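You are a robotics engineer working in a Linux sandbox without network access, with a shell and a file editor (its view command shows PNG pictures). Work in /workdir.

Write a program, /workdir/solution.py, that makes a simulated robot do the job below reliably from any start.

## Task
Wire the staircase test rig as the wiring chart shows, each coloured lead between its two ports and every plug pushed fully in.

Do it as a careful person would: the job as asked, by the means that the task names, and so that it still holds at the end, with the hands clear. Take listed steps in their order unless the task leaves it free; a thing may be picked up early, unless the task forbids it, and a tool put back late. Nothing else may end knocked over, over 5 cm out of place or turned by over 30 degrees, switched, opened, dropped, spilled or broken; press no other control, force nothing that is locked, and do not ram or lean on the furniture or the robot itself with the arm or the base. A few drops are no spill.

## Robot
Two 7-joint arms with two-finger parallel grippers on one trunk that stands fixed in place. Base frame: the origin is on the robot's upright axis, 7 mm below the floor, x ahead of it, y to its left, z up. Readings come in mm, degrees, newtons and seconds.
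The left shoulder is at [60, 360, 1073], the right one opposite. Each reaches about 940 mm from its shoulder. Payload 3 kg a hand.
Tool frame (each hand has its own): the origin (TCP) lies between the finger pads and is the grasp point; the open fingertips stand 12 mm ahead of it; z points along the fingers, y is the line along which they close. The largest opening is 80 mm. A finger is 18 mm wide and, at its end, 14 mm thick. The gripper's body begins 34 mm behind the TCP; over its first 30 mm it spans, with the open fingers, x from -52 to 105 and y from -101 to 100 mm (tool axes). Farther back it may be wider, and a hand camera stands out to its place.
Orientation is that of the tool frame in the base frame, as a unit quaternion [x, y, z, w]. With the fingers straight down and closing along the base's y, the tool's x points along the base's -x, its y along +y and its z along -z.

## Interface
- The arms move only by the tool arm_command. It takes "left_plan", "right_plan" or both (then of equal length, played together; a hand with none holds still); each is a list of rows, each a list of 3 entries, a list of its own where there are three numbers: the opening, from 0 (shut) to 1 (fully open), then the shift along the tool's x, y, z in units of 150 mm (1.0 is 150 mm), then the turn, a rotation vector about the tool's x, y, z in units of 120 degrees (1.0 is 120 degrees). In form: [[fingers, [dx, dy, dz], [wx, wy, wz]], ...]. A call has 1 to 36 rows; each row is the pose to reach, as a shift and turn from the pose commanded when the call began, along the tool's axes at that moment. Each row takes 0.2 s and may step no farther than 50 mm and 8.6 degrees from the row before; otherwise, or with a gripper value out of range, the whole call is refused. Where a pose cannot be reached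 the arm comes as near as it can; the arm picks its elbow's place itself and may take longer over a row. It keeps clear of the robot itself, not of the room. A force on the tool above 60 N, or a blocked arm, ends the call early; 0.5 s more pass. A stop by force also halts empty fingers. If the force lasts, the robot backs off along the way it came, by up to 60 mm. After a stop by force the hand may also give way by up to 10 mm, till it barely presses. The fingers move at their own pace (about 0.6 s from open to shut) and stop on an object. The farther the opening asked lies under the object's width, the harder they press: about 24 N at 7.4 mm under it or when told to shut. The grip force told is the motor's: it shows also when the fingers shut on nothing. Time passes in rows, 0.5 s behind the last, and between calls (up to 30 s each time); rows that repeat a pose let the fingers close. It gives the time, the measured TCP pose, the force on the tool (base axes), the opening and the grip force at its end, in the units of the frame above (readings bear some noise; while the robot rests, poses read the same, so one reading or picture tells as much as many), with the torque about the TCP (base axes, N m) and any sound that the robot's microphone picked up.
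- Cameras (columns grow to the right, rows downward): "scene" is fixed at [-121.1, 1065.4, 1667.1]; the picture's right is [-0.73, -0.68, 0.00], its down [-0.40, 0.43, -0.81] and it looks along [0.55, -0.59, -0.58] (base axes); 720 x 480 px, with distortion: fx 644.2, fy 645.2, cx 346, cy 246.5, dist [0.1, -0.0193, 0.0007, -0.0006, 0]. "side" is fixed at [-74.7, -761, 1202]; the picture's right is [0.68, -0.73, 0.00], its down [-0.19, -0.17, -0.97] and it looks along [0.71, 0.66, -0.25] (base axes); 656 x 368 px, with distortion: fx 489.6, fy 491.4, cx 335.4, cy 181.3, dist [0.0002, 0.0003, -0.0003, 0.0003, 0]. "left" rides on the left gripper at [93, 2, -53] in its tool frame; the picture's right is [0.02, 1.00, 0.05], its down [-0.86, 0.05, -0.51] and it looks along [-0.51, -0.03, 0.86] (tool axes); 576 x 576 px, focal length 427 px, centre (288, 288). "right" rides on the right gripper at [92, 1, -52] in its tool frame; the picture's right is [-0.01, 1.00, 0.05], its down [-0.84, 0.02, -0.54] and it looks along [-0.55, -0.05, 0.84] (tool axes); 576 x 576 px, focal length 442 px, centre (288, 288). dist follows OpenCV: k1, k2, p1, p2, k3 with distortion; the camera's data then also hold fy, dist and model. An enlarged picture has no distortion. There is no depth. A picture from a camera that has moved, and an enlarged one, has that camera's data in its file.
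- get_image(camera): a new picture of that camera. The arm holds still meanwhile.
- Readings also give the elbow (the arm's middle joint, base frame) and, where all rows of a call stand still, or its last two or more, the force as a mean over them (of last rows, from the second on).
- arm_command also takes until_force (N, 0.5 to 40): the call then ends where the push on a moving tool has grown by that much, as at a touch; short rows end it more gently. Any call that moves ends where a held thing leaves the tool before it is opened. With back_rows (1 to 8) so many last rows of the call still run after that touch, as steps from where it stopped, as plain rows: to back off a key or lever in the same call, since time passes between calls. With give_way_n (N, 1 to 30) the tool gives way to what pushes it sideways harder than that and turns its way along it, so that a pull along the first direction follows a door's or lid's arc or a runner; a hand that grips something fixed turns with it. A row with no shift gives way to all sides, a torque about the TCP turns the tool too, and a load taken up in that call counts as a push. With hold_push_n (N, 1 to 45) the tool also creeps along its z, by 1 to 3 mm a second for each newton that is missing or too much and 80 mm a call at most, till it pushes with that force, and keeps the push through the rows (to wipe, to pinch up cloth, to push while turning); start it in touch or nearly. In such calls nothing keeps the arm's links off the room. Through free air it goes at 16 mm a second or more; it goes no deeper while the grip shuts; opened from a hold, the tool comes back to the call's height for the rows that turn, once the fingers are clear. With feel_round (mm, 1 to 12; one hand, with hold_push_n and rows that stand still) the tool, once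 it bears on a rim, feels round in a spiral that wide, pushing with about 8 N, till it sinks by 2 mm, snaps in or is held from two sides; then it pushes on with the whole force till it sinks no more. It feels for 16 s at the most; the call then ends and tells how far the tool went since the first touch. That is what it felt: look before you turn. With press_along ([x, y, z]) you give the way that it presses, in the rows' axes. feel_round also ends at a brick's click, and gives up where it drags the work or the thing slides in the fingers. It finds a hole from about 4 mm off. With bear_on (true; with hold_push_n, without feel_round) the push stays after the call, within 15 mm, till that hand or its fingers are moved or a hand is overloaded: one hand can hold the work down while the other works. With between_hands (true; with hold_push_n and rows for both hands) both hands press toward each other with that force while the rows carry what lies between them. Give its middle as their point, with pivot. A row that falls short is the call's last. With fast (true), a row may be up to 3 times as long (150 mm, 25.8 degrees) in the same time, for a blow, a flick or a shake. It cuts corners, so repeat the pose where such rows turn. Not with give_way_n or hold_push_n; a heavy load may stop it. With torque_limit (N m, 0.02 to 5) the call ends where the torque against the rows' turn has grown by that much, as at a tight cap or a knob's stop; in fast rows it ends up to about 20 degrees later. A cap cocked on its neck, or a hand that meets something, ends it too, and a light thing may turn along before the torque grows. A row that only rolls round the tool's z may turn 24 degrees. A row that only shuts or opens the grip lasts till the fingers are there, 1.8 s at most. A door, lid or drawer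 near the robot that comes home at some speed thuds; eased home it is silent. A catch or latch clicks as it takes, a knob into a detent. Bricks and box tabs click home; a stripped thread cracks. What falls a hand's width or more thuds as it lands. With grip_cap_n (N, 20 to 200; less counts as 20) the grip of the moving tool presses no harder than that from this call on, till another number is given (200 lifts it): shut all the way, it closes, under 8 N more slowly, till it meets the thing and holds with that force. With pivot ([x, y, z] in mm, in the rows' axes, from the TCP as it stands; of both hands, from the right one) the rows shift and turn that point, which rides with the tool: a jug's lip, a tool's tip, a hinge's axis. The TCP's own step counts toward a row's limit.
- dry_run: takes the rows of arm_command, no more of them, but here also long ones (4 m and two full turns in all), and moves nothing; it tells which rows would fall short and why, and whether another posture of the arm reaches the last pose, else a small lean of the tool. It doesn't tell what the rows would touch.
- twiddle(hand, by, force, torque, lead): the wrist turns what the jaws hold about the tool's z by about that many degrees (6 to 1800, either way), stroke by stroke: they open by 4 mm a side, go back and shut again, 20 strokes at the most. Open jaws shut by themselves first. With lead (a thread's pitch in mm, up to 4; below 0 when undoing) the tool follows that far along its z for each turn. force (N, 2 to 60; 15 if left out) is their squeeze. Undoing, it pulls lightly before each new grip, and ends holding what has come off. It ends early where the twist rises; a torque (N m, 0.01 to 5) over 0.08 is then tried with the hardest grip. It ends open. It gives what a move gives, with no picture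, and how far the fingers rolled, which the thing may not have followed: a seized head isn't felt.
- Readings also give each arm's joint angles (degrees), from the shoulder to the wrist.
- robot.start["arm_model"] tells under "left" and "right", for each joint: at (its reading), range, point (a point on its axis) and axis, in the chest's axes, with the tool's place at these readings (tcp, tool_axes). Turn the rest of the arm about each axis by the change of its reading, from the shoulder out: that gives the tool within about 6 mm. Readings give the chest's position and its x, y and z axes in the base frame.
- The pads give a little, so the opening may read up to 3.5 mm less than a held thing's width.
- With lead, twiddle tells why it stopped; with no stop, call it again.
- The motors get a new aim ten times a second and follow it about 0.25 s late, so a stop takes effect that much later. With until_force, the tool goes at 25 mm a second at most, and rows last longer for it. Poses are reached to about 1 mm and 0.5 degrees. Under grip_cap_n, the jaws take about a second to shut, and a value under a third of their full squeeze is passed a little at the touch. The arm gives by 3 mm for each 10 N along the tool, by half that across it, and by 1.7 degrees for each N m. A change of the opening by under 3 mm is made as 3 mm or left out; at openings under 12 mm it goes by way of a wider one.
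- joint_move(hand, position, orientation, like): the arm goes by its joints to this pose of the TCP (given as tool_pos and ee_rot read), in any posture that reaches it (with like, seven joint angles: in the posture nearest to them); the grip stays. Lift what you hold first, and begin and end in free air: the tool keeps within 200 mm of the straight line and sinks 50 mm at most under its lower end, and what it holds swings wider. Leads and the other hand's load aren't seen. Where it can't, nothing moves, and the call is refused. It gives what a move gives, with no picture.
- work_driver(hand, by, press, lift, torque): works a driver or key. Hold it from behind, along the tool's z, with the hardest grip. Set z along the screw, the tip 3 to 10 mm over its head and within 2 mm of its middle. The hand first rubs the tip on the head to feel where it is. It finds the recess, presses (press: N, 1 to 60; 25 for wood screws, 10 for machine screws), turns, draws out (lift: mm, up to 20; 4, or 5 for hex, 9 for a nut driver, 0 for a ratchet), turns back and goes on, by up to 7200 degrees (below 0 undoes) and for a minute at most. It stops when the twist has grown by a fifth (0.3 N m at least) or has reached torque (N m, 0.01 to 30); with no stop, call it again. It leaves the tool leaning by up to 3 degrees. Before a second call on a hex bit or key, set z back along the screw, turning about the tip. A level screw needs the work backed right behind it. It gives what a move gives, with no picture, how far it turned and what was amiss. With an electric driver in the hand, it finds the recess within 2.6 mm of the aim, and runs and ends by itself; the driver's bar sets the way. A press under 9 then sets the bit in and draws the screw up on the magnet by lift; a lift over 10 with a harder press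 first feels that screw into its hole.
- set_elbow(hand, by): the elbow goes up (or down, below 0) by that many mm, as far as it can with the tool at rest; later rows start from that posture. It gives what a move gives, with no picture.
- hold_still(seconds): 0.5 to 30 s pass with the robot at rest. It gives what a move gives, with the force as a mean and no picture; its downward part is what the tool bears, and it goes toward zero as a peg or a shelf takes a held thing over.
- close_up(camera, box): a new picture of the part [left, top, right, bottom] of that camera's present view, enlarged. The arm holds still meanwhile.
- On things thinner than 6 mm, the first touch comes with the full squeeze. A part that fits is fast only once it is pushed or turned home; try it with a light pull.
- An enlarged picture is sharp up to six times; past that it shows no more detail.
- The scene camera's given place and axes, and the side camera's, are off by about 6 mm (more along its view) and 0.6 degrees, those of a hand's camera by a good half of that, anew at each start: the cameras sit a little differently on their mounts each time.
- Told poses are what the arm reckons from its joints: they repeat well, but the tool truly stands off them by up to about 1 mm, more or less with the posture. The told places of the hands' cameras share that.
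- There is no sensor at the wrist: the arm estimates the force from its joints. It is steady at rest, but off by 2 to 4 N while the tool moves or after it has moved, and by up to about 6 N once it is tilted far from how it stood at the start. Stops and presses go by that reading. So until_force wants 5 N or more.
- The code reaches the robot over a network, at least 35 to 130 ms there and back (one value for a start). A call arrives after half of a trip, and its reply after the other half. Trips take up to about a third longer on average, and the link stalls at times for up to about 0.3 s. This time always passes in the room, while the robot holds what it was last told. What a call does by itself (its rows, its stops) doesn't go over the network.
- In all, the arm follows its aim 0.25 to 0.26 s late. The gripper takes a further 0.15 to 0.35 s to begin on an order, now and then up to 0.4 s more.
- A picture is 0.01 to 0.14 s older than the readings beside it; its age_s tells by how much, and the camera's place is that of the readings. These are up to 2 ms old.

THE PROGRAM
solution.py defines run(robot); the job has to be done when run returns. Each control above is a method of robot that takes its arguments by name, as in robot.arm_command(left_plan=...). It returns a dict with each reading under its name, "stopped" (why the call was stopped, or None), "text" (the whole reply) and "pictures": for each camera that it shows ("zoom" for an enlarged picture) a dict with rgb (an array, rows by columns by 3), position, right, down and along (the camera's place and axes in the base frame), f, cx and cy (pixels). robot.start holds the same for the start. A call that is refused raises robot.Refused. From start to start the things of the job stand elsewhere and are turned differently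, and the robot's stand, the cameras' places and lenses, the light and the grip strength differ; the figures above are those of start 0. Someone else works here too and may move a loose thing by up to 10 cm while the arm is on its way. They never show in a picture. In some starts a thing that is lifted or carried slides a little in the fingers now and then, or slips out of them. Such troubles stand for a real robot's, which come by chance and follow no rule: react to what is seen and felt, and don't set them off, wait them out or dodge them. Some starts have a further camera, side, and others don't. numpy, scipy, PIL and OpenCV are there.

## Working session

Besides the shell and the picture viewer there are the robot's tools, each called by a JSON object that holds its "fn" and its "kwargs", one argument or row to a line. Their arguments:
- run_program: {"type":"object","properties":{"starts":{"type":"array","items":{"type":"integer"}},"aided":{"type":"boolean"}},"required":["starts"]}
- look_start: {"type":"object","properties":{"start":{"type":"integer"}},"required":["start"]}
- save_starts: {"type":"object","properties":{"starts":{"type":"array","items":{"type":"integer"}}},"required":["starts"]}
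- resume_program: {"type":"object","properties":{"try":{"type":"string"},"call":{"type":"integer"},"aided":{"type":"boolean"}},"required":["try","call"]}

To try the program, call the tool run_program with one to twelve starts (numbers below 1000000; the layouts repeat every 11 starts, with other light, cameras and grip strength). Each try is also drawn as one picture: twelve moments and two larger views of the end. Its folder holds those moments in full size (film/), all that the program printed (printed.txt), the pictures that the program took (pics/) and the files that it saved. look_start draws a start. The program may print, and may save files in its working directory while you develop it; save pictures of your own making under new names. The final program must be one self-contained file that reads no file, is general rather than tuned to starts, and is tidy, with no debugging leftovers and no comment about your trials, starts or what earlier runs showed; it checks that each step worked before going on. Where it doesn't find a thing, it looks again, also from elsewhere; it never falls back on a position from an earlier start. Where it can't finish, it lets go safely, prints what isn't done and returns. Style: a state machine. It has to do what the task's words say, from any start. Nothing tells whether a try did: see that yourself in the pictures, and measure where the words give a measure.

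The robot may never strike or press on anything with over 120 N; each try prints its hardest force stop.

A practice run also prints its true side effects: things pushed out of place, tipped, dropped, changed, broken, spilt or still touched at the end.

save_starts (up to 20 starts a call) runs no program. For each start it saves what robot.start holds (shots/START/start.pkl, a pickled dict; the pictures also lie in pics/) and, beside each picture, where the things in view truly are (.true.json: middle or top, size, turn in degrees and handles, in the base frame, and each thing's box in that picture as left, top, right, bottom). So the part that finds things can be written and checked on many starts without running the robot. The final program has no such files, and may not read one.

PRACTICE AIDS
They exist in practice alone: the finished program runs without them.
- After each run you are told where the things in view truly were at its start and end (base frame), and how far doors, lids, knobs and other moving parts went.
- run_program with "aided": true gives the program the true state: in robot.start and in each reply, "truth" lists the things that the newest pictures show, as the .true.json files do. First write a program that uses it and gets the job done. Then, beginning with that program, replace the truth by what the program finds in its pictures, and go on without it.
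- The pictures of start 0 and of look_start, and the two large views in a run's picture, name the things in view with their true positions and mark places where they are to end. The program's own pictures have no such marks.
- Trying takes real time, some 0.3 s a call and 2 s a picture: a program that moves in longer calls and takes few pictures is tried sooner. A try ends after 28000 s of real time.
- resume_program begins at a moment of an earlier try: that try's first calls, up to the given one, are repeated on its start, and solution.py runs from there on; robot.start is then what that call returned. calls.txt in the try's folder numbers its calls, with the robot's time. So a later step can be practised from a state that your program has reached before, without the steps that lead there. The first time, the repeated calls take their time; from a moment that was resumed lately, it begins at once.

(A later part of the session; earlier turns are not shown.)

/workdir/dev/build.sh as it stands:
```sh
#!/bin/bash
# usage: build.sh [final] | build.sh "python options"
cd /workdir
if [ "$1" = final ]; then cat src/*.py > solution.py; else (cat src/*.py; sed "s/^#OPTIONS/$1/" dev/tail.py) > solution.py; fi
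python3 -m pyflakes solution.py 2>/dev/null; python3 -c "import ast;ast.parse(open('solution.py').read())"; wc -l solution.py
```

View /workdir/runs/057_start300001/film.png

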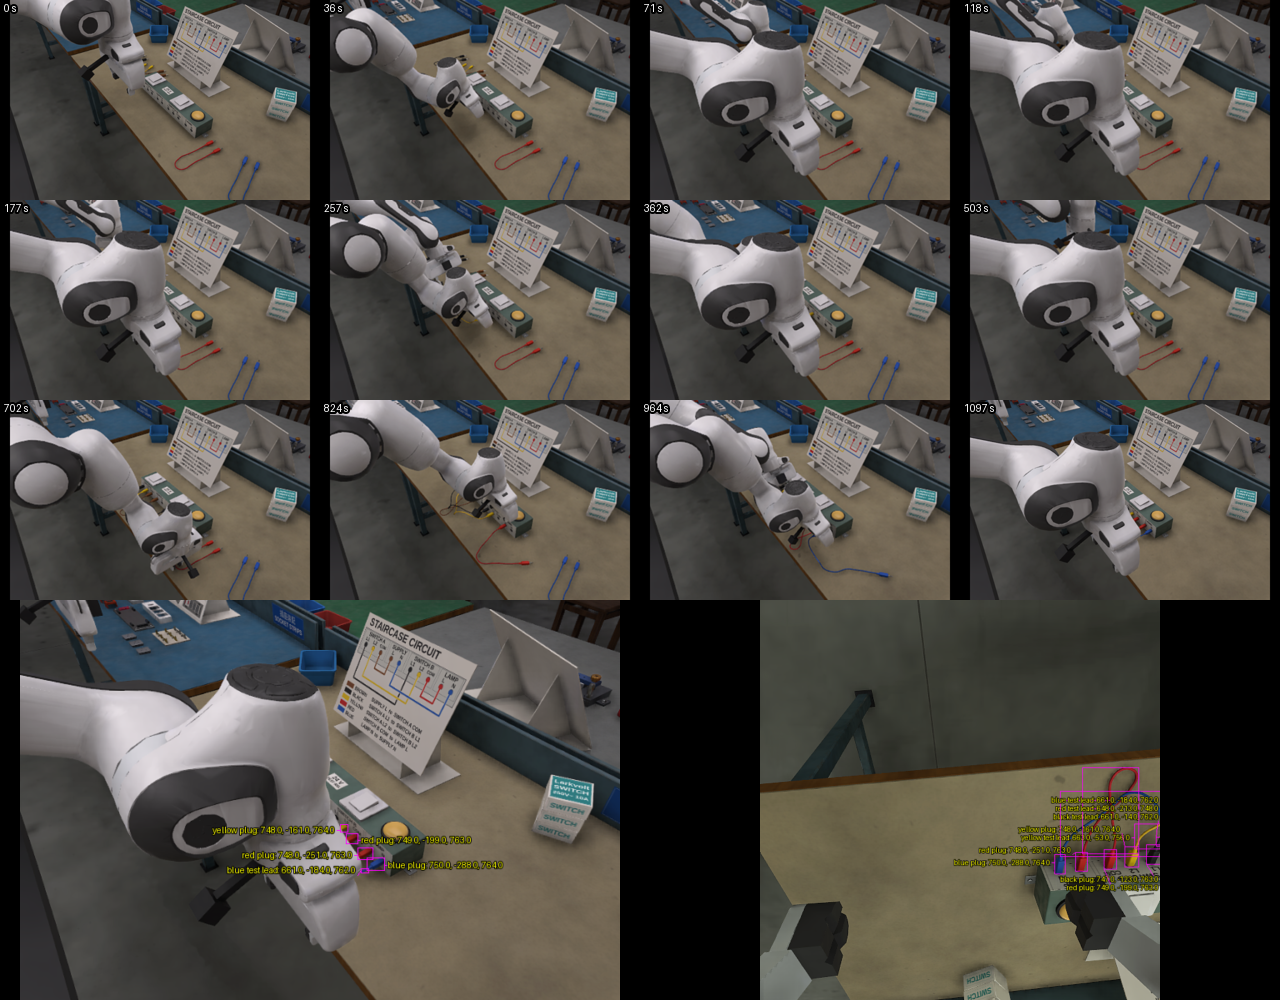

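```bash
cd /workdir && cat src/50_machine.py
```

```text
OPENING_HEIGHT, SAFE_HEIGHT, FREE_HEIGHT = 58.0, 130.0, 240.0
HOVER_DEPTH, HOVER_RISES = -45.0, (25.0, 10.0)
ARM_STIFFNESS = 4.0
HARDEST_PUSH, PUSH_AFTER_SNAP, HARDEST_PULL = 53.0, 14.0, 50.0
SEATED_GAP, LOOSE_GAP = 1.3, 2.0
ENTRY_RISES = (0.0, 0.8, -0.6)
SEARCH_OFFSETS = np.array([(0, 0), (2, 0), (-2, 0), (0, 1.7), (0, -1.7), (3, 1.5), (-3, 1.5), (3, -1.5), (-3, -1.5)])
MOST_TROUBLES, MOST_TRIES, MOST_PUSHES = 25, 24, 7

# Views for the left arm, mirrored for the right: the camera's place in the rig's frame, and what it aims at.
# The two head-on views of the ports come first: they fix the distance that a slanted view needs to tell them apart.
CALIBRATION_VIEWS = (((-300, 60, 200), 20, 0), ((-100, 110, 170), 110, 5), ((-170, 280, 130), 110, 0),
                     ((-170, -70, 130), 70, 0), ((-185, 10, 55), 10, 22), ((-185, 130, 55), 130, 22))
BENCH_VIEWS = {"front": ((-220, 90, 360), (-80, 90)), "side": ((-170, 400, 420), (20, 400)),
               "back": ((-100, 380, 400), (210, 380)), "end": ((-170, 620, 420), (40, 620))}


class WiringMachine:
    """The job as a state machine: each state is a method that returns the next one."""

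    def __init__(self, robot):
        self.robot = robot
        readings = dict(robot.start)
        self.arms = {name: Arm(robot, name, readings) for name in SIDE}
        self.arm = self.arms["left"]
        self.rig = self.wiring = self.map = self.planner = None
        self.seated = set()
        self.due_views, self.spare_views = [], []
        self.job = self.hold = self.port = self.sight_offset = None
        self.troubles = self.attempts = self.snags = 0
        self.was_sent_on = False
        self.tries, self.dips = [0] * len(COLOURS), [0] * len(COLOURS)
        self.pushes, self.gaps = [0] * len(PORT_Y), np.zeros(len(PORT_Y))

    def run(self):
        state = self.locate_rig
        while state:
            try:
                state = state()
            except (Trouble, self.robot.Refused) as trouble:
                print(f"{state.__name__}: {trouble}")
                state = self.after_trouble(state)

    def after_trouble(self, state):
        self.troubles += 1
        if state == self.finish:
            return self.report
        if self.troubles > (MOST_TROUBLES if self.wiring else 2):
            return self.finish
        if self.arm.holds_plug and state in (self.carry, self.aim, self.insert):
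            self.snags += 1
            return self.carry if self.snags < 2 else self.set_down
        return self.recover if self.wiring else self.locate_rig

    # What the states share.

    @property
    def other_arm(self):
        return self.arms[OTHER[self.arm.name]]

    def colour_of(self, port):
        return next(colour for colour, ports in self.wiring.items() if port in ports)

    def open_ports(self, colour):
        return [port for port in self.wiring[colour] if port not in self.seated]

    def anchor(self, colour):
        """This lead's seated plug, or None."""
        return next((self.rig.seat(port) for port in self.wiring[colour] if port in self.seated), None)

    def port_for(self, colour, plug):
        return min(self.open_ports(colour), key=lambda port: np.linalg.norm(self.rig.ports[port] - plug.origin))

    def before_chart(self, pose):
        return pose.shifted(-max(self.rig.to_local(pose.origin)[0], 0) * self.rig.inward)

    def travel(self, arm, goal):
        """Moves an empty hand above the work, and keeps it in front of the chart."""
        ends, between = [arm.pose, goal], []
        if self.rig:
            ends = [pose.at_height(max(pose.origin[2], self.rig.bench + SAFE_HEIGHT)) for pose in ends]
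            if np.linalg.norm(goal.origin - arm.pose.origin) > 60:
                between = [self.before_chart(pose) for pose in ends]
        arm.move(ends[0], *between, ends[1], goal)
        if np.linalg.norm(arm.pose.origin - goal.origin) > 60:
            raise Trouble(f"the {arm.name} hand did not get where it was sent")

    def park(self, arm):
        try:
            if not arm.is_at(arm.parked):
                self.travel(arm, arm.parked)
        except Trouble:
            if arm.readings["stopped"] or not arm.is_twisted:
                raise
        if arm.is_twisted:
            arm.untwist()

    def work_with(self, arm):
        self.arm = arm
        self.park(self.other_arm)
        if arm.is_twisted:
            self.park(arm)

    def look_from(self, arm, eye, target):
        self.work_with(arm)
        arm.asked_opening = FULL_OPENING
        self.travel(arm, arm.viewpoint(eye, target))
        return arm.look()

    def creep(self, *goals, force=8.0):
        """Moves slowly where nothing should be in the way, and backs off from what is."""
        arm = self.arm
        way = [arm.pose, *arm.path(goals, 10.0, 7.0)]
        if arm.move(*goals, step=10.0, until_force=force):
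            reached = np.argmin([np.linalg.norm(pose.origin - arm.pose.origin) for pose in way])
            arm.move(*way[reached::-1][1:4], step=10.0)
            raise Trouble("the hand met something, or lost what it held")

    def twist_free(self, turn):
        """Turns the open hand to and fro, so that a cord which hangs on the upper edge of a pad slides off."""
        arm, here = self.arm, self.arm.pose
        for yaw in (here.yaw + turn, here.yaw - turn):
            way = here.towards(Pose(here.origin, yaw), 10.0, 6.0)
            arm.move(*itertools.takewhile(lambda pose: self.planner.fits(arm, pose), way), until_force=12.0)
            arm.move(here, until_force=20.0)

    def draw_to(self, *goals):
        """Moves the empty hand slowly, and frees it from a cord that holds it back."""
        arm = self.arm
        for turn in (60, 100, 140, 170):
            with contextlib.suppress(Trouble):
                return self.creep(*goals, force=12.0)
            self.twist_free(turn)
        raise Trouble(f"a cord holds the {arm.name} hand")

    def rise(self, height):
        if self.arm.pose.origin[2] < self.rig.bench + height - 5:
            self.draw_to(self.arm.pose.at_height(self.rig.bench + height))

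    def withdraw(self):
        self.rise(OPENING_HEIGHT)
        self.arm.set_fingers(FULL_OPENING)
        self.rise(SAFE_HEIGHT)

    def let_go(self, play, lower=True):
        """Lowers what the hand holds till it rests, opens the fingers by `play` and lifts the hand clear.

        On the way up the fingers shut once more, to feel that nothing has stayed between them.
        """
        arm = self.arm
        if arm.asked_opening == 0:
            if lower and arm.opening > EMPTY_GRIP:
                lowest = arm.rig.bench + touch_height(arm.pose.tilt)
                arm.move(arm.pose.at_height(lowest), step=4.0, until_force=6.0)
            arm.set_fingers(max(arm.opening + play, 15.0))
            self.rise(OPENING_HEIGHT)
            for turn in (50, 90, 130):
                if arm.set_fingers(0.0) < EMPTY_GRIP:
                    break
                arm.set_fingers(50.0)
                self.twist_free(turn)
        self.withdraw()

    def stand_back(self):
        if self.planner:
            self.let_go(9.0, lower=self.arm.holds_plug)
            self.rise(FREE_HEIGHT)
        self.park(self.other_arm)
        if self.planner:
            self.draw_to(self.before_chart(self.arm.pose), self.arm.parked)
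        self.park(self.arm)

    def at_port(self, depth, aside=0.0, above=0.0):
        """The tool pose that has the held plug's pin that deep in its port."""
        rig = self.arm.rig
        return self.hold.pose_for(rig.seat(self.port).to_base([depth - PIN * rig.scale, aside, above]), rig.yaw)

    def depth(self):
        return (self.arm.pose.origin - self.at_port(0.0).origin) @ self.rig.inward

    def free_depth(self):
        """How deep the held plug can go before the fingers come close to the rig's face, or the hand to its top."""
        ahead, _, above = self.rig.axes.T @ (self.arm.rig.ports[self.port] - self.at_port(PIN).origin)
        return PIN + min(ahead - 15.0, -2 * (above + 2.0), 0.0)

    def watch_port(self):
        """An enlarged picture of the port, from the side, by the other hand."""
        watcher = self.other_arm
        seat = watcher.rig.seat(self.port)
        target = seat.to_base([-50, 0, 5])
        place = watcher.viewpoint(seat.to_base([-120, watcher.side * 350, 90]), target, 15)
        if not watcher.is_at(place):
            watcher.asked_opening = FULL_OPENING
            self.travel(watcher, place)
        return watcher.look_closer(target, 75.0)

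    def gap_at(self, picture, port, turn_axis):
        """Measures how far the plug in a port stands off the rig's face."""
        seat = self.arm.rig.seat(port)
        disc = picture.covering(seat.to_base(box((-1, 2), (-9, 9), (-9, 9))))
        plug, share, _ = fit_plug(picture, likeness_to(picture, self.colour_of(port), seat), disc,
                                  Frame(seat.to_base([-6, 0, 0]), seat.axes), self.rig.scale, turn_axis,
                                  [(8, 2, 1.0, 0, 1, [0]), (1.2, 1.0, 0.2, 0, 1, [0, -15, 30])])
        if share < 0.3:
            self.seated.discard(port)
            raise Trouble("a plug is not in its port")
        self.gaps[port] = -seat.to_local(plug.origin)[0]
        return self.gaps[port]

    def survey_anew(self, due=("front", "side")):
        self.due_views = [(self.arm, name) for name in due]
        self.spare_views = [view for view in itertools.product((self.arm, self.other_arm), BENCH_VIEWS)
                            if view not in self.due_views]
        return self.survey

    # Getting to know the place.

    def locate_rig(self):
        for x, (name, y) in itertools.product((740, 640), (("left", -20), ("right", -200), ("left", 200))):
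            arm, target = self.arms[name], np.array([x, y, BENCH_GUESS + PORT_HEIGHT])
            self.rig = find_rig(self.look_from(arm, target + [-340, arm.side * 40, 230], target), target)
            if self.rig:
                return self.calibrate
        raise Trouble("the rig is not to be seen")

    def calibrate(self):
        """Each arm views the ports from several sides, which gives their places and its camera's true seat."""
        rig, fits = self.rig, []
        for arm in (self.arm, self.other_arm):
            self.work_with(arm)
            mirror, mount, sightings = np.array([1, arm.side, 1]), np.zeros(6), []
            for eye, aim, below in CALIBRATION_VIEWS:
                eye = rig.to_base(eye * mirror) - 15.0 * self.troubles * rig.inward
                arm.move(arm.viewpoint(eye, rig.to_base([0, aim, 0] * mirror), below))
                add_sighting(sightings, Picture(arm.look().data, mount), rig)
                if any(len(ports) < 3 for _, ports, _ in sightings[:4]):
                    raise Trouble("too few ports show")
                rig, mount, error = adjust(rig, sightings)
                if error > 1.0 or np.linalg.norm(mount[:3]) > 22:
                    raise Trouble("the views of the ports don't agree")
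            fits.append((arm, rig, mount))
        if np.linalg.norm(fits[0][1].ports - rig.ports, axis=1).max() > 9:
            raise Trouble("the two hands don't agree on where the ports are")
        for arm, rig, mount in fits:
            self.rig, arm.rig, arm.mount = rig, rig, mount
        return self.read_chart

    def read_chart(self):
        """Two views of the chart that agree give the wiring, and where the chart stands."""
        views = []
        for back, y in itertools.product((-260, -340), (130, -50, 40)):
            eye = self.rig.spot(back, self.arm.side * y, 340)
            picture = self.look_from(self.arm, eye, self.rig.spot(330, 0, 200))
            reading = read_wiring(picture, self.rig)
            if not reading:
                continue
            for earlier, (wiring, ends) in views:
                if wiring == reading[0]:
                    chart_row = [triangulate((earlier, picture), pair) for pair in zip(ends, reading[1])]
                    self.wiring, self.map = wiring, BenchMap(self.rig, chart_row)
                    self.planner = Planner(self.map, list(self.arms.values()))
                    self.due_views = list(itertools.product((self.arm, self.other_arm), ("back", "front", "side")))
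                    return self.survey
            views.append((picture, reading))
        raise Trouble("the chart can't be read")

    # Finding the next thing to do.

    def survey(self):
        if len(self.seated) == len(PORT_Y):
            return self.inspect
        while self.due_views:
            arm, name = self.due_views.pop(0)
            (x, y, height), (aim_x, aim_y) = BENCH_VIEWS[name]
            eye, target = self.rig.spot(x, arm.side * y, height), self.rig.spot(aim_x, arm.side * aim_y)
            self.enter(self.look_from(arm, eye, target))
        return self.choose

    def enter(self, picture):
        self.map.update(picture, self.arm.fingers(3.0), self.seated)
        for colour, plugs in self.map.plugs.items():
            del plugs[len(self.open_ports(colour)):]

    def jobs_for(self, colour):
        """The best job first. A plug is taken as it lies, if it and its mate lie well; else the lead is first moved."""
        planner, anchor = self.planner, self.anchor(colour)
        plugs = sorted(self.map.plugs[colour], key=lambda plug: self.rig.distance(plug.origin))
        if not plugs:
            return
        self.port = port = self.port_for(colour, plugs[0])
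        takes = (planner.take(colour, plug, port, self.dips[colour]) for plug in plugs)
        shifts = (planner.shift(colour, plug, port, anchor) for plug in plugs)
        nudges = (planner.nudge(colour, plug, WAYS_TO_MOVE[:2]) for plug in plugs[::-1])
        slanted_nudges = (planner.nudge(colour, plug, WAYS_TO_MOVE[2:]) for plug in plugs[::-1])
        pulls = (planner.haul(colour, plug, anchor) if anchor else planner.tow(colour, port) for plug in plugs[:1])
        if anchor and self.rig.faces(plugs[0].origin) and self.map.is_entangled(colour, plugs[0]):
            remedies = takes, pulls, shifts, nudges
        elif anchor:
            remedies = takes, shifts, pulls, nudges
        elif self.is_handy(colour) or self.tries[colour] % 6 >= 4:
            remedies = takes, nudges, shifts, pulls
        else:
            remedies = pulls, takes, shifts, nudges
        yield from filter(None, itertools.chain(*remedies, slanted_nudges))

    def cover_of(self, colour):
        loose = [other for other in self.wiring if other != colour and not self.anchor(other)]
        return self.map.lies_under(colour, loose)

    def is_handy(self, colour):
        end_covered, _ = self.cover_of(colour)
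        have_room = (self.planner.has_room(plug, self.planner.arms) for plug in self.map.plugs[colour])
        return not end_covered and all(have_room)

    def turn_of(self, colour):
        """Begun leads come first, unless they drag another one along. Then, side by side, those on top and handy."""
        x, y, _ = np.transpose([self.rig.to_local(plug.origin) for plug in self.map.plugs[colour]])
        begun = bool(self.anchor(colour) or self.tries[colour])
        end_covered, middle_covered = self.cover_of(colour)
        return (self.tries[colour] // 8, begun and end_covered, not begun, min(y, key=abs) < 0, middle_covered,
                not self.is_handy(colour), min(x))

    def choose(self):
        lost = any(len(self.open_ports(colour)) == 1 and not plugs for colour, plugs in self.map.plugs.items())
        found = [colour for colour, plugs in self.map.plugs.items() if plugs and self.tries[colour] < MOST_TRIES]
        for colour in [] if lost and self.spare_views else sorted(found, key=self.turn_of):
            self.job = next(self.jobs_for(colour), None)
            if self.job:
                return self.approach
        if not self.spare_views:
            self.planner.failed_grips.clear()
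            raise Trouble("no loose plug is in view and within reach")
        self.due_views.append(self.spare_views.pop(0))
        return self.survey

    # Taking hold.

    def approach(self):
        """Goes above the grip, and plans anew by what shows from there. It won't be sent elsewhere twice running."""
        planned = self.job
        self.work_with(planned.arm)
        self.arm.asked_opening = FULL_OPENING
        self.planner.failed_grips.append(planned.pose)
        self.travel(self.arm, planned.pose.at_height(self.rig.bench + SAFE_HEIGHT))
        self.planner.failed_grips.pop()
        self.enter(self.arm.look())
        jobs = self.jobs_for(planned.colour)
        self.job = next((job for job in itertools.islice(jobs, None if self.was_sent_on else 1)
                         if job.arm is self.arm and apart(job.pose.origin, planned.pose.origin) < 50), None)
        if self.was_sent_on and not self.job:
            self.planner.failed_grips.append(planned.pose)
        self.was_sent_on = not self.job
        self.tries[planned.colour] += 1
        return self.touch_down if self.job else self.survey_anew(())

    def touch_down(self):
        arm, job = self.arm, self.job
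        self.planner.failed_grips.append(job.pose)
        arm.asked_opening = job.opening
        arm.move(job.pose.at_height(arm.pose.origin[2]), step=10.0)
        above = job.pose.at_height(self.rig.bench + ROCKER_HEIGHT)
        if not arm.can_follow(above, job.pose):
            raise Trouble("the grip is out of reach")
        self.creep(above, job.pose.shifted(6.0 * UP))
        arm.move(job.pose.shifted(-3.0 * UP), step=1.5, until_force=6.0)
        if arm.pose.origin[2] > job.pose.origin[2] + (5.0 if job.plug else 3.0):
            raise Trouble("a finger came down on something")
        return self.grip if job.width else self.nudge

    def nudge(self):
        pressing = self.arm.pose.shifted(-1.2 * UP)
        self.creep(pressing, pressing.shifted(self.job.route[-1].origin - self.job.pose.origin), force=25.0)
        self.arm.move(self.arm.pose.shifted(5.0 * UP))
        self.withdraw()
        return self.survey_anew(("side",))

    def grip(self):
        """Shuts the fingers. A plug has to be held by its flats: held by its edges, it may roll over with a jerk.

        A plug that is to be laid down again stands out below the fingertips, so that it can be set on the bench.
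        """
        arm, job = self.arm, self.job
        lift = 4.0 if job.route else 0.3 * self.dips[job.colour]
        arm.move(arm.pose.shifted((0.5 + lift if job.plug else 0.5) * UP))
        least = 0.8 * job.width if job.plug else EMPTY_GRIP
        most = job.width + (4.5 if job.route else 0.8)
        if not least < arm.set_fingers(0.0) / self.rig.scale < most:
            raise Trouble(f"the fingers closed to {arm.opening} mm")
        self.planner.failed_grips.pop()
        if job.route:
            return self.drag
        self.hold, self.snags = Hold.after_grip(arm.pose, job.plug), 0
        self.map.plugs[job.colour].remove(job.plug)
        return self.carry

    def drag(self):
        """The cord of a seated plug springs up when it is pressed down, so that one is let go from above."""
        is_tethered = self.anchor(self.job.colour) and not self.job.plug
        self.creep(*self.job.route, force=10.0)
        self.let_go(20.0, lower=not is_tethered)
        return self.recover if is_tethered else self.survey_anew()

    # Carrying.

    def carry_to(self, goal):
        route = self.planner.carry_route(self.arm, self.hold, goal, self.snags > 0)
        if not route:
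            raise Trouble("there is no clear way for the plug")
        self.creep(*route, force=10.0)
        if not self.arm.holds_plug:
            raise Trouble("the plug has slipped from the fingers")

    def carry(self):
        self.carry_to(self.at_port(HOVER_DEPTH))
        self.attempts = 0
        return self.aim

    def set_down(self):
        """Lays down a plug that sits badly in the fingers, for a new grip. Its cord may then lift its rear end."""
        arm, colour = self.arm, self.colour_of(self.port)
        self.dips[colour] = np.clip(self.hold.tilt - self.job.pose.tilt - 3, 6, 28)
        for _, laid in self.planner.places_for(colour, self.hold.plug_at(arm.pose), self.port, self.anchor(colour)):
            pose = self.hold.pose_for(laid.origin, arm.unwound(laid.origin, laid.bearing))
            pose = Pose(pose.origin, pose.yaw, np.clip(pose.tilt, -10, 25))
            if self.planner.fits(arm, pose):
                self.carry_to(pose)
                break
        self.let_go(12.0)
        return self.survey_anew()

    # Plugging in.

    def aim(self):
        """The other hand's camera finds how the plug sits in the fingers, and where the port is."""
        arm, rig = self.arm, self.arm.rig
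        self.attempts += 1
        if self.attempts > 4:
            return self.set_down
        views = []
        for rise in HOVER_RISES:
            self.creep(self.at_port(HOVER_DEPTH, above=rise))
            picture, expected = self.watch_port(), self.hold.plug_at(arm.pose)
            views += [picture, expected]
        watched = self.other_arm.rig
        discs = find_discs(picture, watched, watched.ports[self.port], (22, 16), 4.0, 0.6, upper_part=True)
        disc = discs[0] if len(discs) else picture.project(watched.ports[self.port])
        self.sight_offset = disc - picture.project(rig.ports[self.port])
        picture.centre += self.sight_offset
        views[0].centre += self.sight_offset
        near_finger = picture.covering(*arm.fingers(1.0)[arm.side > 0::2])
        plug, share, _ = fit_plug(picture, moving_likeness(self.colour_of(self.port), *views), near_finger,
                                  expected, rig.scale, rig.leftward,
                                  [(15, 9, 1.0, 45, 3, [0]), (1.5, 1.5, 0.25, 4, 1, [0])], trust=0.002)
        if share < 0.35:
            return self.set_down
        hold, self.hold = self.hold, Hold(arm.pose, plug)
        is_firm = np.linalg.norm(self.hold.place) < BODY + 5
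        if not (is_firm and 8 < self.hold.tilt < 31 and self.free_depth() > 8 and arm.reaches(self.at_port(PIN - 8))):
            return self.set_down
        return self.aim if abs(self.hold.tilt - hold.tilt) > 6 else self.insert

    def insert(self):
        """Feels the pin into the port with a light push, beginning where this arm last found one."""
        arm = self.arm
        rise = ENTRY_RISES[self.pushes[self.port] % len(ENTRY_RISES)]
        for aside, above in SEARCH_OFFSETS + [arm.port_offset, rise]:
            before = self.at_port(-4.0, aside, above)
            self.creep(before)
            arm.move(before.shifted(self.rig.inward))
            arm.heard_snap = False
            arm.move(self.at_port(9.0, aside, above), step=1.0, until_force=10.0)
            if self.depth() > 2.2:
                arm.port_offset = aside
                return self.push
        return self.aim

    def push(self):
        """Pushes till the plug snaps home, and once more. Each step is what the arm gives under the missing force.

        A plug that sits too deep in the fingers for that is put in part way, and then taken anew.
        """
        arm, inward, free_depth = self.arm, self.arm.rig.inward, self.free_depth()
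        self.seated.add(self.port)
        self.pushes[self.port] += 1
        for _ in range(10):
            missing = HARDEST_PUSH + arm.force @ inward
            if free_depth < PIN:
                missing = min(missing, (free_depth - self.depth()) * ARM_STIFFNESS)
            if missing < 4.0 or self.depth() > PIN + 3.0:
                break
            is_last = arm.heard_snap
            extra = min(missing, PUSH_AFTER_SNAP) if is_last else missing
            if arm.move(arm.pose.shifted(extra / ARM_STIFFNESS * inward), step=1.5) or is_last:
                break
        has_jammed = not arm.heard_snap and self.depth() < free_depth - 2.5
        arm.heard_snap &= free_depth == PIN
        return self.pull_out if has_jammed and arm.holds_plug and self.pushes[self.port] < MOST_PUSHES else self.release

    def pull_out(self):
        """Draws a plug that has jammed part way in straight out again."""
        arm, inward = self.arm, self.arm.rig.inward
        for _ in range(8):
            missing = HARDEST_PULL - arm.force @ inward
            if missing < 4.0 or arm.move(arm.pose.shifted(-min(missing / ARM_STIFFNESS, 7.0) * inward), step=1.5):
                break
            if not arm.holds_plug:
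                break
            if self.depth() < 0 and arm.force @ inward < 7.0:
                self.seated.discard(self.port)
                self.attempts = 0
                self.creep(self.at_port(-12.0))
                return self.aim
        return self.release

    def release(self):
        arm, inward = self.arm, self.arm.rig.inward
        for _ in range(2):
            if abs(arm.force @ inward) > 6.0:
                arm.move(arm.pose.shifted(arm.force @ inward / ARM_STIFFNESS * inward), step=3.0)
        arm.set_fingers(22.0)
        self.withdraw()
        return self.check_seat

    def check_seat(self):
        """A plug that was not heard to snap home is looked at from the side, and pushed again."""
        if self.arm.heard_snap:
            self.gaps[self.port] = 0.0
        elif self.sight_offset is not None:
            picture = self.watch_port()
            picture.centre += self.sight_offset
            gap = self.gap_at(picture, self.port, self.rig.leftward)
            if self.pushes[self.port] < (MOST_PUSHES if gap > SEATED_GAP else 2):
                return self.take_again
        colour = self.colour_of(self.port)
        self.tries[colour] = self.dips[colour] = 0
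        return self.survey_anew()

    def take_again(self):
        """Grips a plug that stands out of its port: just behind its body, so as to push on that, or by the body."""
        arm, rig = self.arm, self.arm.rig
        plug = Frame(rig.seat(self.port).to_base([-self.gaps[self.port], 0, 0]), rig.axes)
        back, tilt = (BODY * rig.scale + 14.0, 10.0) if self.pushes[self.port] % 3 else (GRIP_BACK, 18.0)
        pose = Pose(plug.to_base([-back, 0, 6.0]), rig.yaw, tilt)
        self.hold, arm.heard_snap = Hold(pose, plug), False
        arm.asked_opening = 22.0
        self.travel(arm, pose.at_height(rig.bench + SAFE_HEIGHT))
        self.creep(pose)
        arm.set_fingers(0.0)
        return self.push

    # The end.

    def inspect(self):
        """Looks down on all the plugs once more."""
        for arm in (self.arm, self.other_arm):
            picture = self.look_from(arm, arm.rig.spot(-80, arm.side * 108, 235), arm.rig.spot(-20, arm.side * 108))
            for port in np.flatnonzero(arm.side * PORT_Y > 0).tolist():
                if self.gap_at(picture, port, UP) > LOOSE_GAP and self.pushes[port] < MOST_PUSHES + 2:
                    self.port, self.sight_offset = port, None
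                    return self.take_again
        return self.finish

    def recover(self):
        self.stand_back()
        return self.survey_anew()

    def finish(self):
        self.stand_back()
        return self.report

    def report(self):
        undone = [name for colour, name in enumerate(COLOURS)
                  if not self.wiring or self.open_ports(colour) or self.gaps[self.wiring[colour]].max() > LOOSE_GAP]
        print(f"Not done. Leads not fully plugged in: {', '.join(undone)}." if undone else "All leads are in.")


def run(robot):
    WiringMachine(robot).run()
```

```bash
cd /workdir && ls runs/057_start300001/pics | tr '\n' ' '; echo; awk '$1>=330' runs/057_start300001/calls.txt | awk '{printf "%s:%s:%s ", $1,$2,substr($4,1,5)}'; echo; cat dev/exp.py; cat tmp/e3.py; cat dev/tail.py; cat dev/pics.py
```

```text
000_left.json 000_left.png 000_right.json 000_right.png 000_scene.json 000_scene.png 000_side.json 000_side.png 003_left.json 003_left.png 006_left.json 006_left.png 008_left.json 008_left.png 010_left.json 010_left.png 013_left.json 013_left.png 016_left.json 016_left.png 018_left.json 018_left.png 022_right.json 022_right.png 024_right.json 024_right.png 027_right.json 027_right.png 029_right.json 029_right.png 032_right.json 032_right.png 034_right.json 034_right.png 037_right.json 037_right.png 039_right.json 039_right.png 042_right.json 042_right.png 044_right.json 044_right.png 047_right.json 047_right.png 051_left.json 051_left.png 053_left.json 053_left.png 056_left.json 056_left.png 059_left.json 059_left.png 078_left.json 078_left.png 081_left.json 081_left.png 083_left.json 083_left.png 096_zoom.json 096_zoom.png 098_zoom.json 098_zoom.png 115_left.json 115_left.png 117_left.json 117_left.png 120_left.json 120_left.png 138_left.json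 138_left.png 140_left.json 140_left.png 144_right.json 144_right.png 156_zoom.json 156_zoom.png 159_zoom.json 159_zoom.png 173_right.json 173_right.png 175_right.json 175_right.png 179_left.json 179_left.png 196_left.json 196_left.png 198_left.json 198_left.png 200_left.json 200_left.png 212_zoom.json 212_zoom.png 214_zoom.json 214_zoom.png 229_left.json 229_left.png 231_left.json 231_left.png 233_left.json 233_left.png 246_zoom.json 246_zoom.png 248_zoom.json 248_zoom.png 262_left.json 262_left.png 264_left.json 264_left.png 266_left.json 266_left.png 283_left.json 283_left.png 285_left.json 285_left.png 287_left.json 287_left.png 299_zoom.json 299_zoom.png 301_zoom.json 301_zoom.png 315_left.json 315_left.png 317_left.json 317_left.png 319_left.json 319_left.png 335_left.json 335_left.png 337_left.json 337_left.png 340_right.json 340_right.png 352_zoom.json 352_zoom.png 354_zoom.json 354_zoom.png 369_right.json 369_right.png 371_right.json 371_right.png 373_right.json 373_right.png 389_right.json 389_right.png 391_right.json 391_right.png 393_right.json 393_right.png 404_zoom.json 404_zoom.png 406_zoom.json 406_zoom.png 418_zoom.json 418_zoom.png 431_zoom.json 431_zoom.png 446_right.json 446_right.png 448_right.json 448_right.png 450_right.json 450_right.png 460_zoom.json 460_zoom.png 462_zoom.json 462_zoom.png 477_right.json 477_right.png 479_right.json 479_right.png 481_right.json 481_right.png 497_right.json 497_right.png 499_right.json 499_right.png 501_right.json 501_right.png 512_zoom.json 512_zoom.png 514_zoom.json 514_zoom.png 529_right.json 529_right.png 531_right.json 531_right.png 533_right.json 533_right.png 545_zoom.json 545_zoom.png 547_zoom.json 547_zoom.png 560_right.json 560_right.png 563_left.json 563_left.png 
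330:703.7:arm_c 331:704.5:arm_c 332:705.6:arm_c 333:711.2:arm_c 334:712.5:arm_c 335:713.7:arm_c 336:716.0:arm_c 337:717.2:arm_c 338:718.6:arm_c 339:722.0:arm_c 340:726.2:arm_c 341:726.2:get_i 342:729.3:arm_c 343:729.4:get_i 344:732.5:arm_c 345:732.5:get_i 346:734.6:arm_c 347:734.7:dry_r 348:739.6:arm_c 349:741.7:arm_c 350:742.4:arm_c 351:743.6:arm_c 352:752.6:arm_c 353:754.2:arm_c 354:757.9:arm_c 355:758.0:close 356:759.3:arm_c 357:759.4:close 358:761.8:arm_c 359:762.6:arm_c 360:765.5:arm_c 361:767.7:arm_c 362:769.1:arm_c 363:770.0:arm_c 364:770.9:arm_c 365:772.0:arm_c 366:773.5:arm_c 367:775.0:arm_c 368:778.5:arm_c 369:778.5:close 370:780.1:arm_c 371:784.5:arm_c 372:785.6:arm_c 373:788.0:arm_c 374:789.1:arm_c 375:790.7:arm_c 376:791.5:arm_c 377:792.6:arm_c 378:794.1:arm_c 379:795.5:arm_c 380:799.1:arm_c 381:799.1:close 382:800.5:arm_c 383:804.9:arm_c 384:806.0:arm_c 385:808.4:arm_c 386:809.6:arm_c 387:811.1:arm_c 388:811.9:arm_c 389:812.9:arm_c 390:814.4:arm_c 391:816.1:arm_c 392:819.6:arm_c 393:823.5:arm_c 394:825.1:arm_c 395:825.1:get_i 396:828.1:arm_c 397:828.1:get_i 398:830.8:arm_c 399:830.8:get_i 400:832.7:arm_c 401:832.7:dry_r 402:837.7:arm_c 403:839.7:arm_c 404:840.4:arm_c 405:841.6:arm_c 406:854.7:arm_c 407:856.4:arm_c 408:860.1:arm_c 409:860.1:close 410:861.3:arm_c 411:861.4:close 412:863.9:arm_c 413:864.6:arm_c 414:867.6:arm_c 415:869.9:arm_c 416:871.1:arm_c 417:872.3:arm_c 418:873.0:arm_c 419:874.2:arm_c 420:875.5:arm_c 421:877.1:arm_c 422:880.5:arm_c 423:884.1:arm_c 424:886.1:arm_c 425:886.1:get_i 426:888.8:arm_c 427:888.9:get_i 428:892.9:arm_c 429:893.0:get_i 430:899.8:arm_c 431:899.9:dry_r 432:904.9:arm_c 433:906.9:arm_c 434:907.7:arm_c 435:908.7:arm_c 436:912.1:arm_c 437:913.8:arm_c 438:915.0:arm_c 439:917.4:arm_c 440:918.5:arm_c 441:919.9:arm_c 442:923.3:arm_c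 443:927.6:arm_c 444:927.7:get_i 445:930.4:arm_c 446:930.5:get_i 447:933.2:arm_c 448:933.2:get_i 449:935.2:arm_c 450:935.3:dry_r 451:940.2:arm_c 452:942.2:arm_c 453:942.9:arm_c 454:944.1:arm_c 455:958.4:arm_c 456:960.0:arm_c 457:964.1:arm_c 458:964.2:close 459:965.4:arm_c 460:965.4:close 461:967.9:arm_c 462:968.7:arm_c 463:971.6:arm_c 464:974.0:arm_c 465:975.5:arm_c 466:976.7:arm_c 467:978.1:arm_c 468:978.8:arm_c 469:979.8:arm_c 470:981.2:arm_c 471:982.9:arm_c 472:986.4:arm_c 473:990.3:arm_c 474:992.3:arm_c 475:992.4:get_i 476:995.2:arm_c 477:995.3:get_i 478:998.1:arm_c 479:998.2:get_i 480:999.9:arm_c 481:1000.0:dry_r 482:1004.9:arm_c 483:1006.7:arm_c 484:1007.4:arm_c 485:1008.6:arm_c 486:1023.3:arm_c 487:1032.8:arm_c 488:1034.5:arm_c 489:1038.8:arm_c 490:1038.9:close 491:1040.0:arm_c 492:1040.1:close 493:1042.5:arm_c 494:1043.3:arm_c 495:1046.3:arm_c 496:1048.4:arm_c 497:1049.6:arm_c 498:1050.8:arm_c 499:1052.3:arm_c 500:1053.8:arm_c 501:1055.1:arm_c 502:1058.6:arm_c 503:1061.9:arm_c 504:1064.1:arm_c 505:1064.1:get_i 506:1067.0:arm_c 507:1071.0:arm_c 508:1071.1:get_i 509:1072.0:arm_c 510:1074.2:arm_c 511:1089.2:arm_c 512:1096.8:arm_c 
# usage: exp.py run n script.py : solution.py that loads the machine of the last state begun at or before call n and runs experiment(M)
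import sys,pickle,base64,glob
run,n=sys.argv[1],int(sys.argv[2]); last=None
with open(f'/workdir/runs/{run}/record.pkl','rb') as f:
    while True:
        try: it=pickle.load(f)
        except Exception: break
        if it[0]=='state' and it[2]<=n: last=it
src=''.join(open(f).read() for f in sorted(glob.glob('/workdir/src/*.py')))
opt=open(sys.argv[3]).read()+f"\nTraced.experiment = experiment\nRESUME=('experiment',{n},{base64.b64encode(last[3])!r})"
open('/workdir/solution.py','w').write(src+open('/workdir/dev/tail.py').read().replace('#OPTIONS',opt)); print(last[1],last[2])
DEV_CLOCK=2600
def experiment(M):
    M.seated={0,1,2,3,5,6,9}; M.arm=a=M.arms['right']; a.asked_opening=0.0; a.last_yaw=0.0; M.arms['left'].last_yaw=0.0; M.arms['left'].asked_opening=80.0
    M.tries=[0,0,0,0,1]; M.pushes=[0]*10; M.port=4; M.attempts=0
    for c in (BROWN,BLACK,YELLOW,BLUE): M.map.plugs[c]=[]; M.map.cells[M.map.cells==c]=FREE
    M.map.tops=M.map.heights(M.seated); M.map.room=M.map.room_for(None)
    plug=Frame.pointing(a.rig.spot(-100,-400,6),0.0); _,pose=next(M.planner.hand_poses(plug.to_base([-GRIP_BACK,0,0]),0.0,WAYS_TO_PLUG_IN,[a]))
    M.job=Job(BLUE,a,pose,12,plug); M.hold=Hold.after_grip(pose,plug)
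    return M.aim
def survey(M):
    if 4 in M.seated: print('SEATED',M.gaps[4]); return None
    return WiringMachine.survey(M)
Traced.survey=survey


import pickle, io, zlib, time, traceback, base64

def snap_dump(M):
    class P(pickle.Pickler):
        def persistent_id(s, o):
            if isinstance(o, type) and globals().get(o.__name__) is o and o.__module__ == Frame.__module__: return ('cls', o.__name__)
            if o is M.robot: return ('robot',)
            if isinstance(o, np.ndarray) and o.size > 200000 and not (M.map is not None and o is M.map.cells): return ('big', o.shape)
    f = io.BytesIO(); P(f).dump(M.__dict__); return zlib.compress(f.getvalue())

def snap_load(blob, robot):
    class U(pickle.Unpickler):
        def persistent_load(s, p):
            return globals()[p[1]] if p[0] == 'cls' else robot if p[0] == 'robot' else np.zeros(p[1], np.uint8)
    M = Traced.__new__(Traced); M.__dict__.update(U(io.BytesIO(zlib.decompress(blob))).load())
    if M.map is not None:
        old = dict(M.map.__dict__); M.map.__init__(old['rig'], old.get('chart_row') or [M.rig.spot(330, 170), M.rig.spot(300, -130)]); M.map.cells, M.map.plugs = old['cells'], old['plugs']; M.map.tops = M.map.heights(M.seated); M.map.room = M.map.room_for(None)
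    for a in M.arms.values(): a.port_offset = float(np.ravel(a.__dict__.get('port_offset', 0))[0]); a.__dict__.setdefault('heard_snap', False); a.parked = Pose(PARKED * [1, a.side, 1], 0.0); a.__dict__.setdefault('first_joints', [0, -22, 0, 141, 0, 61, 0])
    M.__dict__.setdefault('was_sent_on', False); M.__dict__.setdefault('dips', [0] * 5); M.__dict__.setdefault('snags', 0); M.__dict__.setdefault('pushes', [0] * 10); M.__dict__.setdefault('gaps', np.zeros(10))
    return M

class Recorder:
    def __init__(s, robot):
        s.robot, s.start, s.Refused, s.n = robot, robot.start, robot.Refused, 0
        s.f = open('record.pkl', 'wb')
    def put(s, *item):
        pickle.dump(item, s.f); s.f.flush()
    def __getattr__(s, name):
        def call(**kw):
            s.n += 1
            try: rep = getattr(s.robot, name)(**kw)
            except s.Refused as e:
                s.put('call', name, kw, str(e)); raise
            r = dict(rep); r['pictures'] = {k: dict(v, rgb=cv2.imencode('.png', v['rgb'])[1]) for k, v in (rep.get('pictures') or {}).items()}
            s.put('call', name, kw, r)
            return rep
        return call

class Traced(WiringMachine):
    def go(M, state):
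        while state:
            name = state.__name__; R = M.arm.readings
            if hasattr(M.robot, 'put'): M.robot.put('state', name, M.robot.n, snap_dump(M))
            info = ''
            if name in ('approach', 'touch_down'): info = f"{COLOURS[M.job.colour]} {'cord' if not M.job.plug else 'plug' if M.job.width else 'NUDGE'} {M.job.arm.name} {M.rig.to_local(M.job.pose.origin)[:2].round()} {M.job.pose.angles[:2].round()} op {M.job.opening:.0f}" + (f" -> {M.rig.to_local(M.job.route[-1].origin)[:2].round()} {M.job.route[-1].yaw:.0f}" if M.job.route else '')
            if name in ('insert', 'set_down'): info = f"port {M.port} tilt {M.hold.tilt:.1f} place {M.hold.place.round(1)} free {M.free_depth():.1f}"
            if name == 'check_seat' and not M.arm.heard_snap: print('NO SNAP')
            if name in ('push',): info = f"depth {M.depth():.1f} off {(M.rig.axes.T @ (M.arm.pose.origin - M.at_port(0).origin))[1:].round(1)}"
            print(f"[{M.robot.n} {R['clock']:.0f}s] {name} {info}")
            try: state = state()
            except (Trouble, M.robot.Refused) as trouble:
                print(f"  TROUBLE {name}: {trouble} | {R.get('stopped')}")
                state = M.after_trouble(state)
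            if M.troubles > DEV_TROUBLES or R['clock'] > DEV_CLOCK: print('DEV STOP'); break
    def carry_to(M, goal):
        M.carries = getattr(M, 'carries', 0) + 1
        rng = np.random.default_rng(int(M.rig.origin.sum() * 1000)); when = rng.choice(np.arange(1, 12), 3, replace=False)[:DEV_DROPS]; frac = rng.uniform(0.1, 1.2, 20)[M.carries % 20]
        if M.carries in when:
            route = M.planner.carry_route(M.arm, M.hold, goal, False); way = M.arm.path(route, 10.0, 7.0)
            M.creep(*way[:int(len(way) * frac) + 1], force=10.0); M.arm.set_fingers(30.0); M.arm.set_fingers(0.0)
            print('DEVDROP', M.rig.to_local(M.arm.pose.origin).round(), M.arm.opening); raise Trouble('dropped')
        WiringMachine.carry_to(M, goal)
    def park(M, arm):
        j = arm.readings[arm.name + '_joint angles']; WiringMachine.park(M, arm)
        if abs(j[2]) > 70 or abs(j[4]) > 100: print('   untwist', arm.name[0], round(j[2]), round(arm.readings[arm.name + '_joint angles'][2]))
    def gap_at(M, *a):
        gap = WiringMachine.gap_at(M, *a); print('   gap', a[1], gap if gap is None else round(gap, 2)); return gap

DEV_TROUBLES, DEV_CLOCK, RESUME, DEV_DROPS = 8, 2500, None, 0
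#OPTIONS

def run(robot):
    robot = Recorder(robot); t = time.time()
    try:
        if RESUME:
            M = snap_load(base64.b64decode(RESUME[2]), robot); robot.n = RESUME[1]; M.arm.readings.update({k: v for k, v in robot.start.items() if k != 'pictures'}); M.troubles = 0; M.go(getattr(M, RESUME[0]))
        else:
            M = Traced(robot); M.go(M.locate_rig)
    except Exception:
        traceback.print_exc(file=__import__('sys').stdout)
    print('real', round(time.time() - t)); print(' ' * 3000)
exec(open('/workdir/dev/replay.py').read())
# usage: pics.py cols width run:lo:hi ...
ims=[];lab=[]
for a in sys.argv[3:]:
    run,lo,hi=a.split(':'); R=Rec(run)
    for i in R.pics(int(lo),int(hi)): ims.append(R.img(i)); lab.append(f'{run} {i}')
tile(ims,int(sys.argv[1]),int(sys.argv[2]),labels=lab)
```

```bash
cd /workdir && python3 - <<'E'
import cv2,numpy as np
d='runs/057_start300001/pics/'
a=[cv2.imread(d+n) for n in ('418_zoom.png','431_zoom.png')]
top=np.hstack([cv2.resize(x,(640,640)) for x in a])
b=cv2.imread(d+'560_right.png'); print(b.shape)
b=cv2.resize(b[190:390,40:540],(1280,512),interpolation=cv2.INTER_CUBIC)
cv2.imwrite('tmp/m.png',np.vstack([top,b]))
E
```

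```text
(576, 576, 3)
```

View /workdir/tmp/m.png

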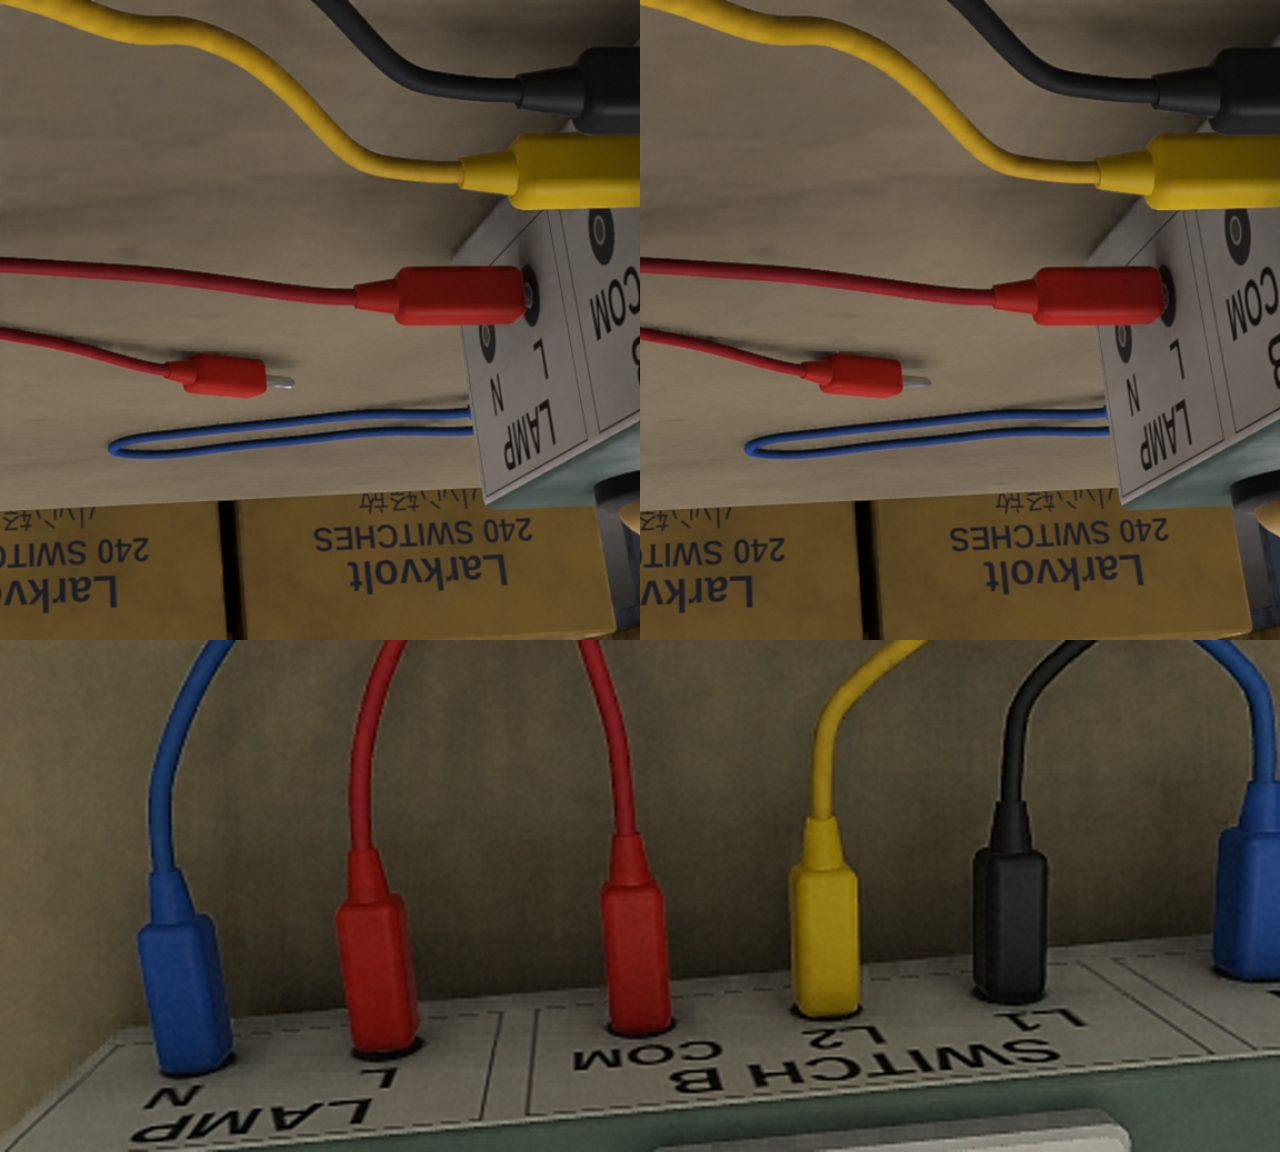

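```bash
cd /workdir && cp solution.py tmp/final_057.py && dev/build.sh "DEV_CLOCK=900; DEV_TROUBLES=10" && cat tmp/t9.py && cat dev/replay.py
```

```text
1783 solution.py
exec(open('/workdir/dev/replay.py').read())
for a in sys.argv[1:]:
    run,lo,hi=a.split(':'); R=Rec(run); M=R.machine(max(k for k,s in enumerate(R.states) if s[1]<=max(int(lo),35)))
    for i in range(int(lo),min(int(hi),len(R.calls))):
        n,kw,r=R.calls[i]
        if n not in('arm_command','joint_move','set_elbow'): continue
        h='left' if 'left_plan' in kw or kw.get('hand')=='left' else 'right'
        if isinstance(r,str): print(i,r[:200]); continue
        A=M.arms[h]; A.readings.update(r); extra=r['text'].split('chest axes')[-1].split('\n',1)[-1][:160] if not r['stopped'] else r['stopped'][8:70]
        print(i,h[0],(M.rig.to_local(A.pose.origin)+[0,0,29]).round().astype(int).tolist(),A.pose.angles.round().astype(int).tolist(),'F',A.force.round().astype(int).tolist(),A.opening,np.round(r[h+'_joint angles']).astype(int).tolist(),extra if not extra.startswith(': [[') else '')
exec(open('/workdir/dev/data.py').read())
exec(open('/workdir/dev/tail.py').read())
np.set_printoptions(precision=2,suppress=True,linewidth=200)
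class Done(Exception): pass
class Rec:
    def __init__(s,run):
        s.run=run; s.calls=[]; s.states=[]
        with open(f'/workdir/runs/{run}/record.pkl','rb') as f:
            while True:
                try: it=pickle.load(f)
                except Exception: break
                (s.calls if it[0]=='call' else s.states).append(it[1:])
    def reply(s,i):
        r=s.calls[i][2]
        if isinstance(r,str): return r
        r=dict(r); r['pictures']={k:dict(v,rgb=cv2.imdecode(v['rgb'],1)) for k,v in r['pictures'].items()}; return r
    def at(s,name=None,n=None):
        return [k for k,(a,b,_) in enumerate(s.states) if (name is None or a==name) and (n is None or b==n)]
    def machine(s,k):
        name,n,blob=s.states[k]; M=snap_load(blob,Fake(s,n)); M.__dict__.setdefault('tries',[0]*5); return M
    def pics(s,lo=0,hi=10**9):
        return [i for i,c in enumerate(s.calls) if lo<=i<hi and c[0] in('get_image','close_up') and not isinstance(c[2],str)]
    def img(s,i):
        c=s.calls[i]; return s.reply(i)['pictures']['zoom' if c[0]=='close_up' else c[1]['camera']]['rgb'][...,::-1].copy()
class Fake:
    class Refused(Exception): pass
    def __init__(s,rec,n): s.rec,s.n=rec,n
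    def __getattr__(s,name):
        if name.startswith('__') or name=='put': raise AttributeError
        def call(**kw):
            k=s.n
            if name in('get_image','close_up'):
                while k<len(s.rec.calls) and s.rec.calls[k][0] not in('get_image','close_up'): k+=1
            elif k<len(s.rec.calls) and s.rec.calls[k][0]!=name and name=='arm_command': return s.rec.reply(k-1)
            if k>=len(s.rec.calls) or s.rec.calls[k][0]!=name: raise Done(name)
            s.n=k+1; r=s.rec.reply(k)
            if isinstance(r,str): raise s.Refused(r)
            return r
        return call
def tile(ims,cols,w=None,out='/workdir/tmp/m.png',labels=None):
    L=[]
    for k,im in enumerate(ims):
        if w: im=cv2.resize(im,(w,int(w*im.shape[0]/im.shape[1])),interpolation=cv2.INTER_AREA)
        im=np.ascontiguousarray(im)
        if labels: cv2.putText(im,str(labels[k]),(3,12),0,0.42,(0,255,255),1)
        L.append(im)
    h=max(i.shape[0] for i in L); W=max(i.shape[1] for i in L)
    L=[np.pad(i,((0,h-i.shape[0]),(0,W-i.shape[1]),(0,0))) for i in L]
    while len(L)%cols: L.append(L[0]*0)
    cv2.imwrite(out,np.vstack([np.hstack(L[i:i+cols]) for i in range(0,len(L),cols)]))
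def draw_fit(pic,plug,solids,hidden=None,im=None,col=(0,255,0)):
    im=pic.rgb[...,::-1].copy() if im is None else im
    if hidden is not None: cv2.drawContours(im,cv2.findContours(hidden.astype(np.uint8),1,2)[0],-1,(255,0,255),1)
    for p in plug_outline(pic,plug,solids)[0]: cv2.circle(im,tuple(p.round().astype(int).tolist()),1,col,-1)
    return im
FITS=[]; _fit=fit_plug
def fit_plug(picture,likeness,hidden,plug,scale,*a,**k):
    r=_fit(picture,likeness,hidden,plug,scale,*a,**k); FITS.append((picture,likeness,hidden,plug,plug_solids(scale,0),r)); del FITS[:-12]; return r
```

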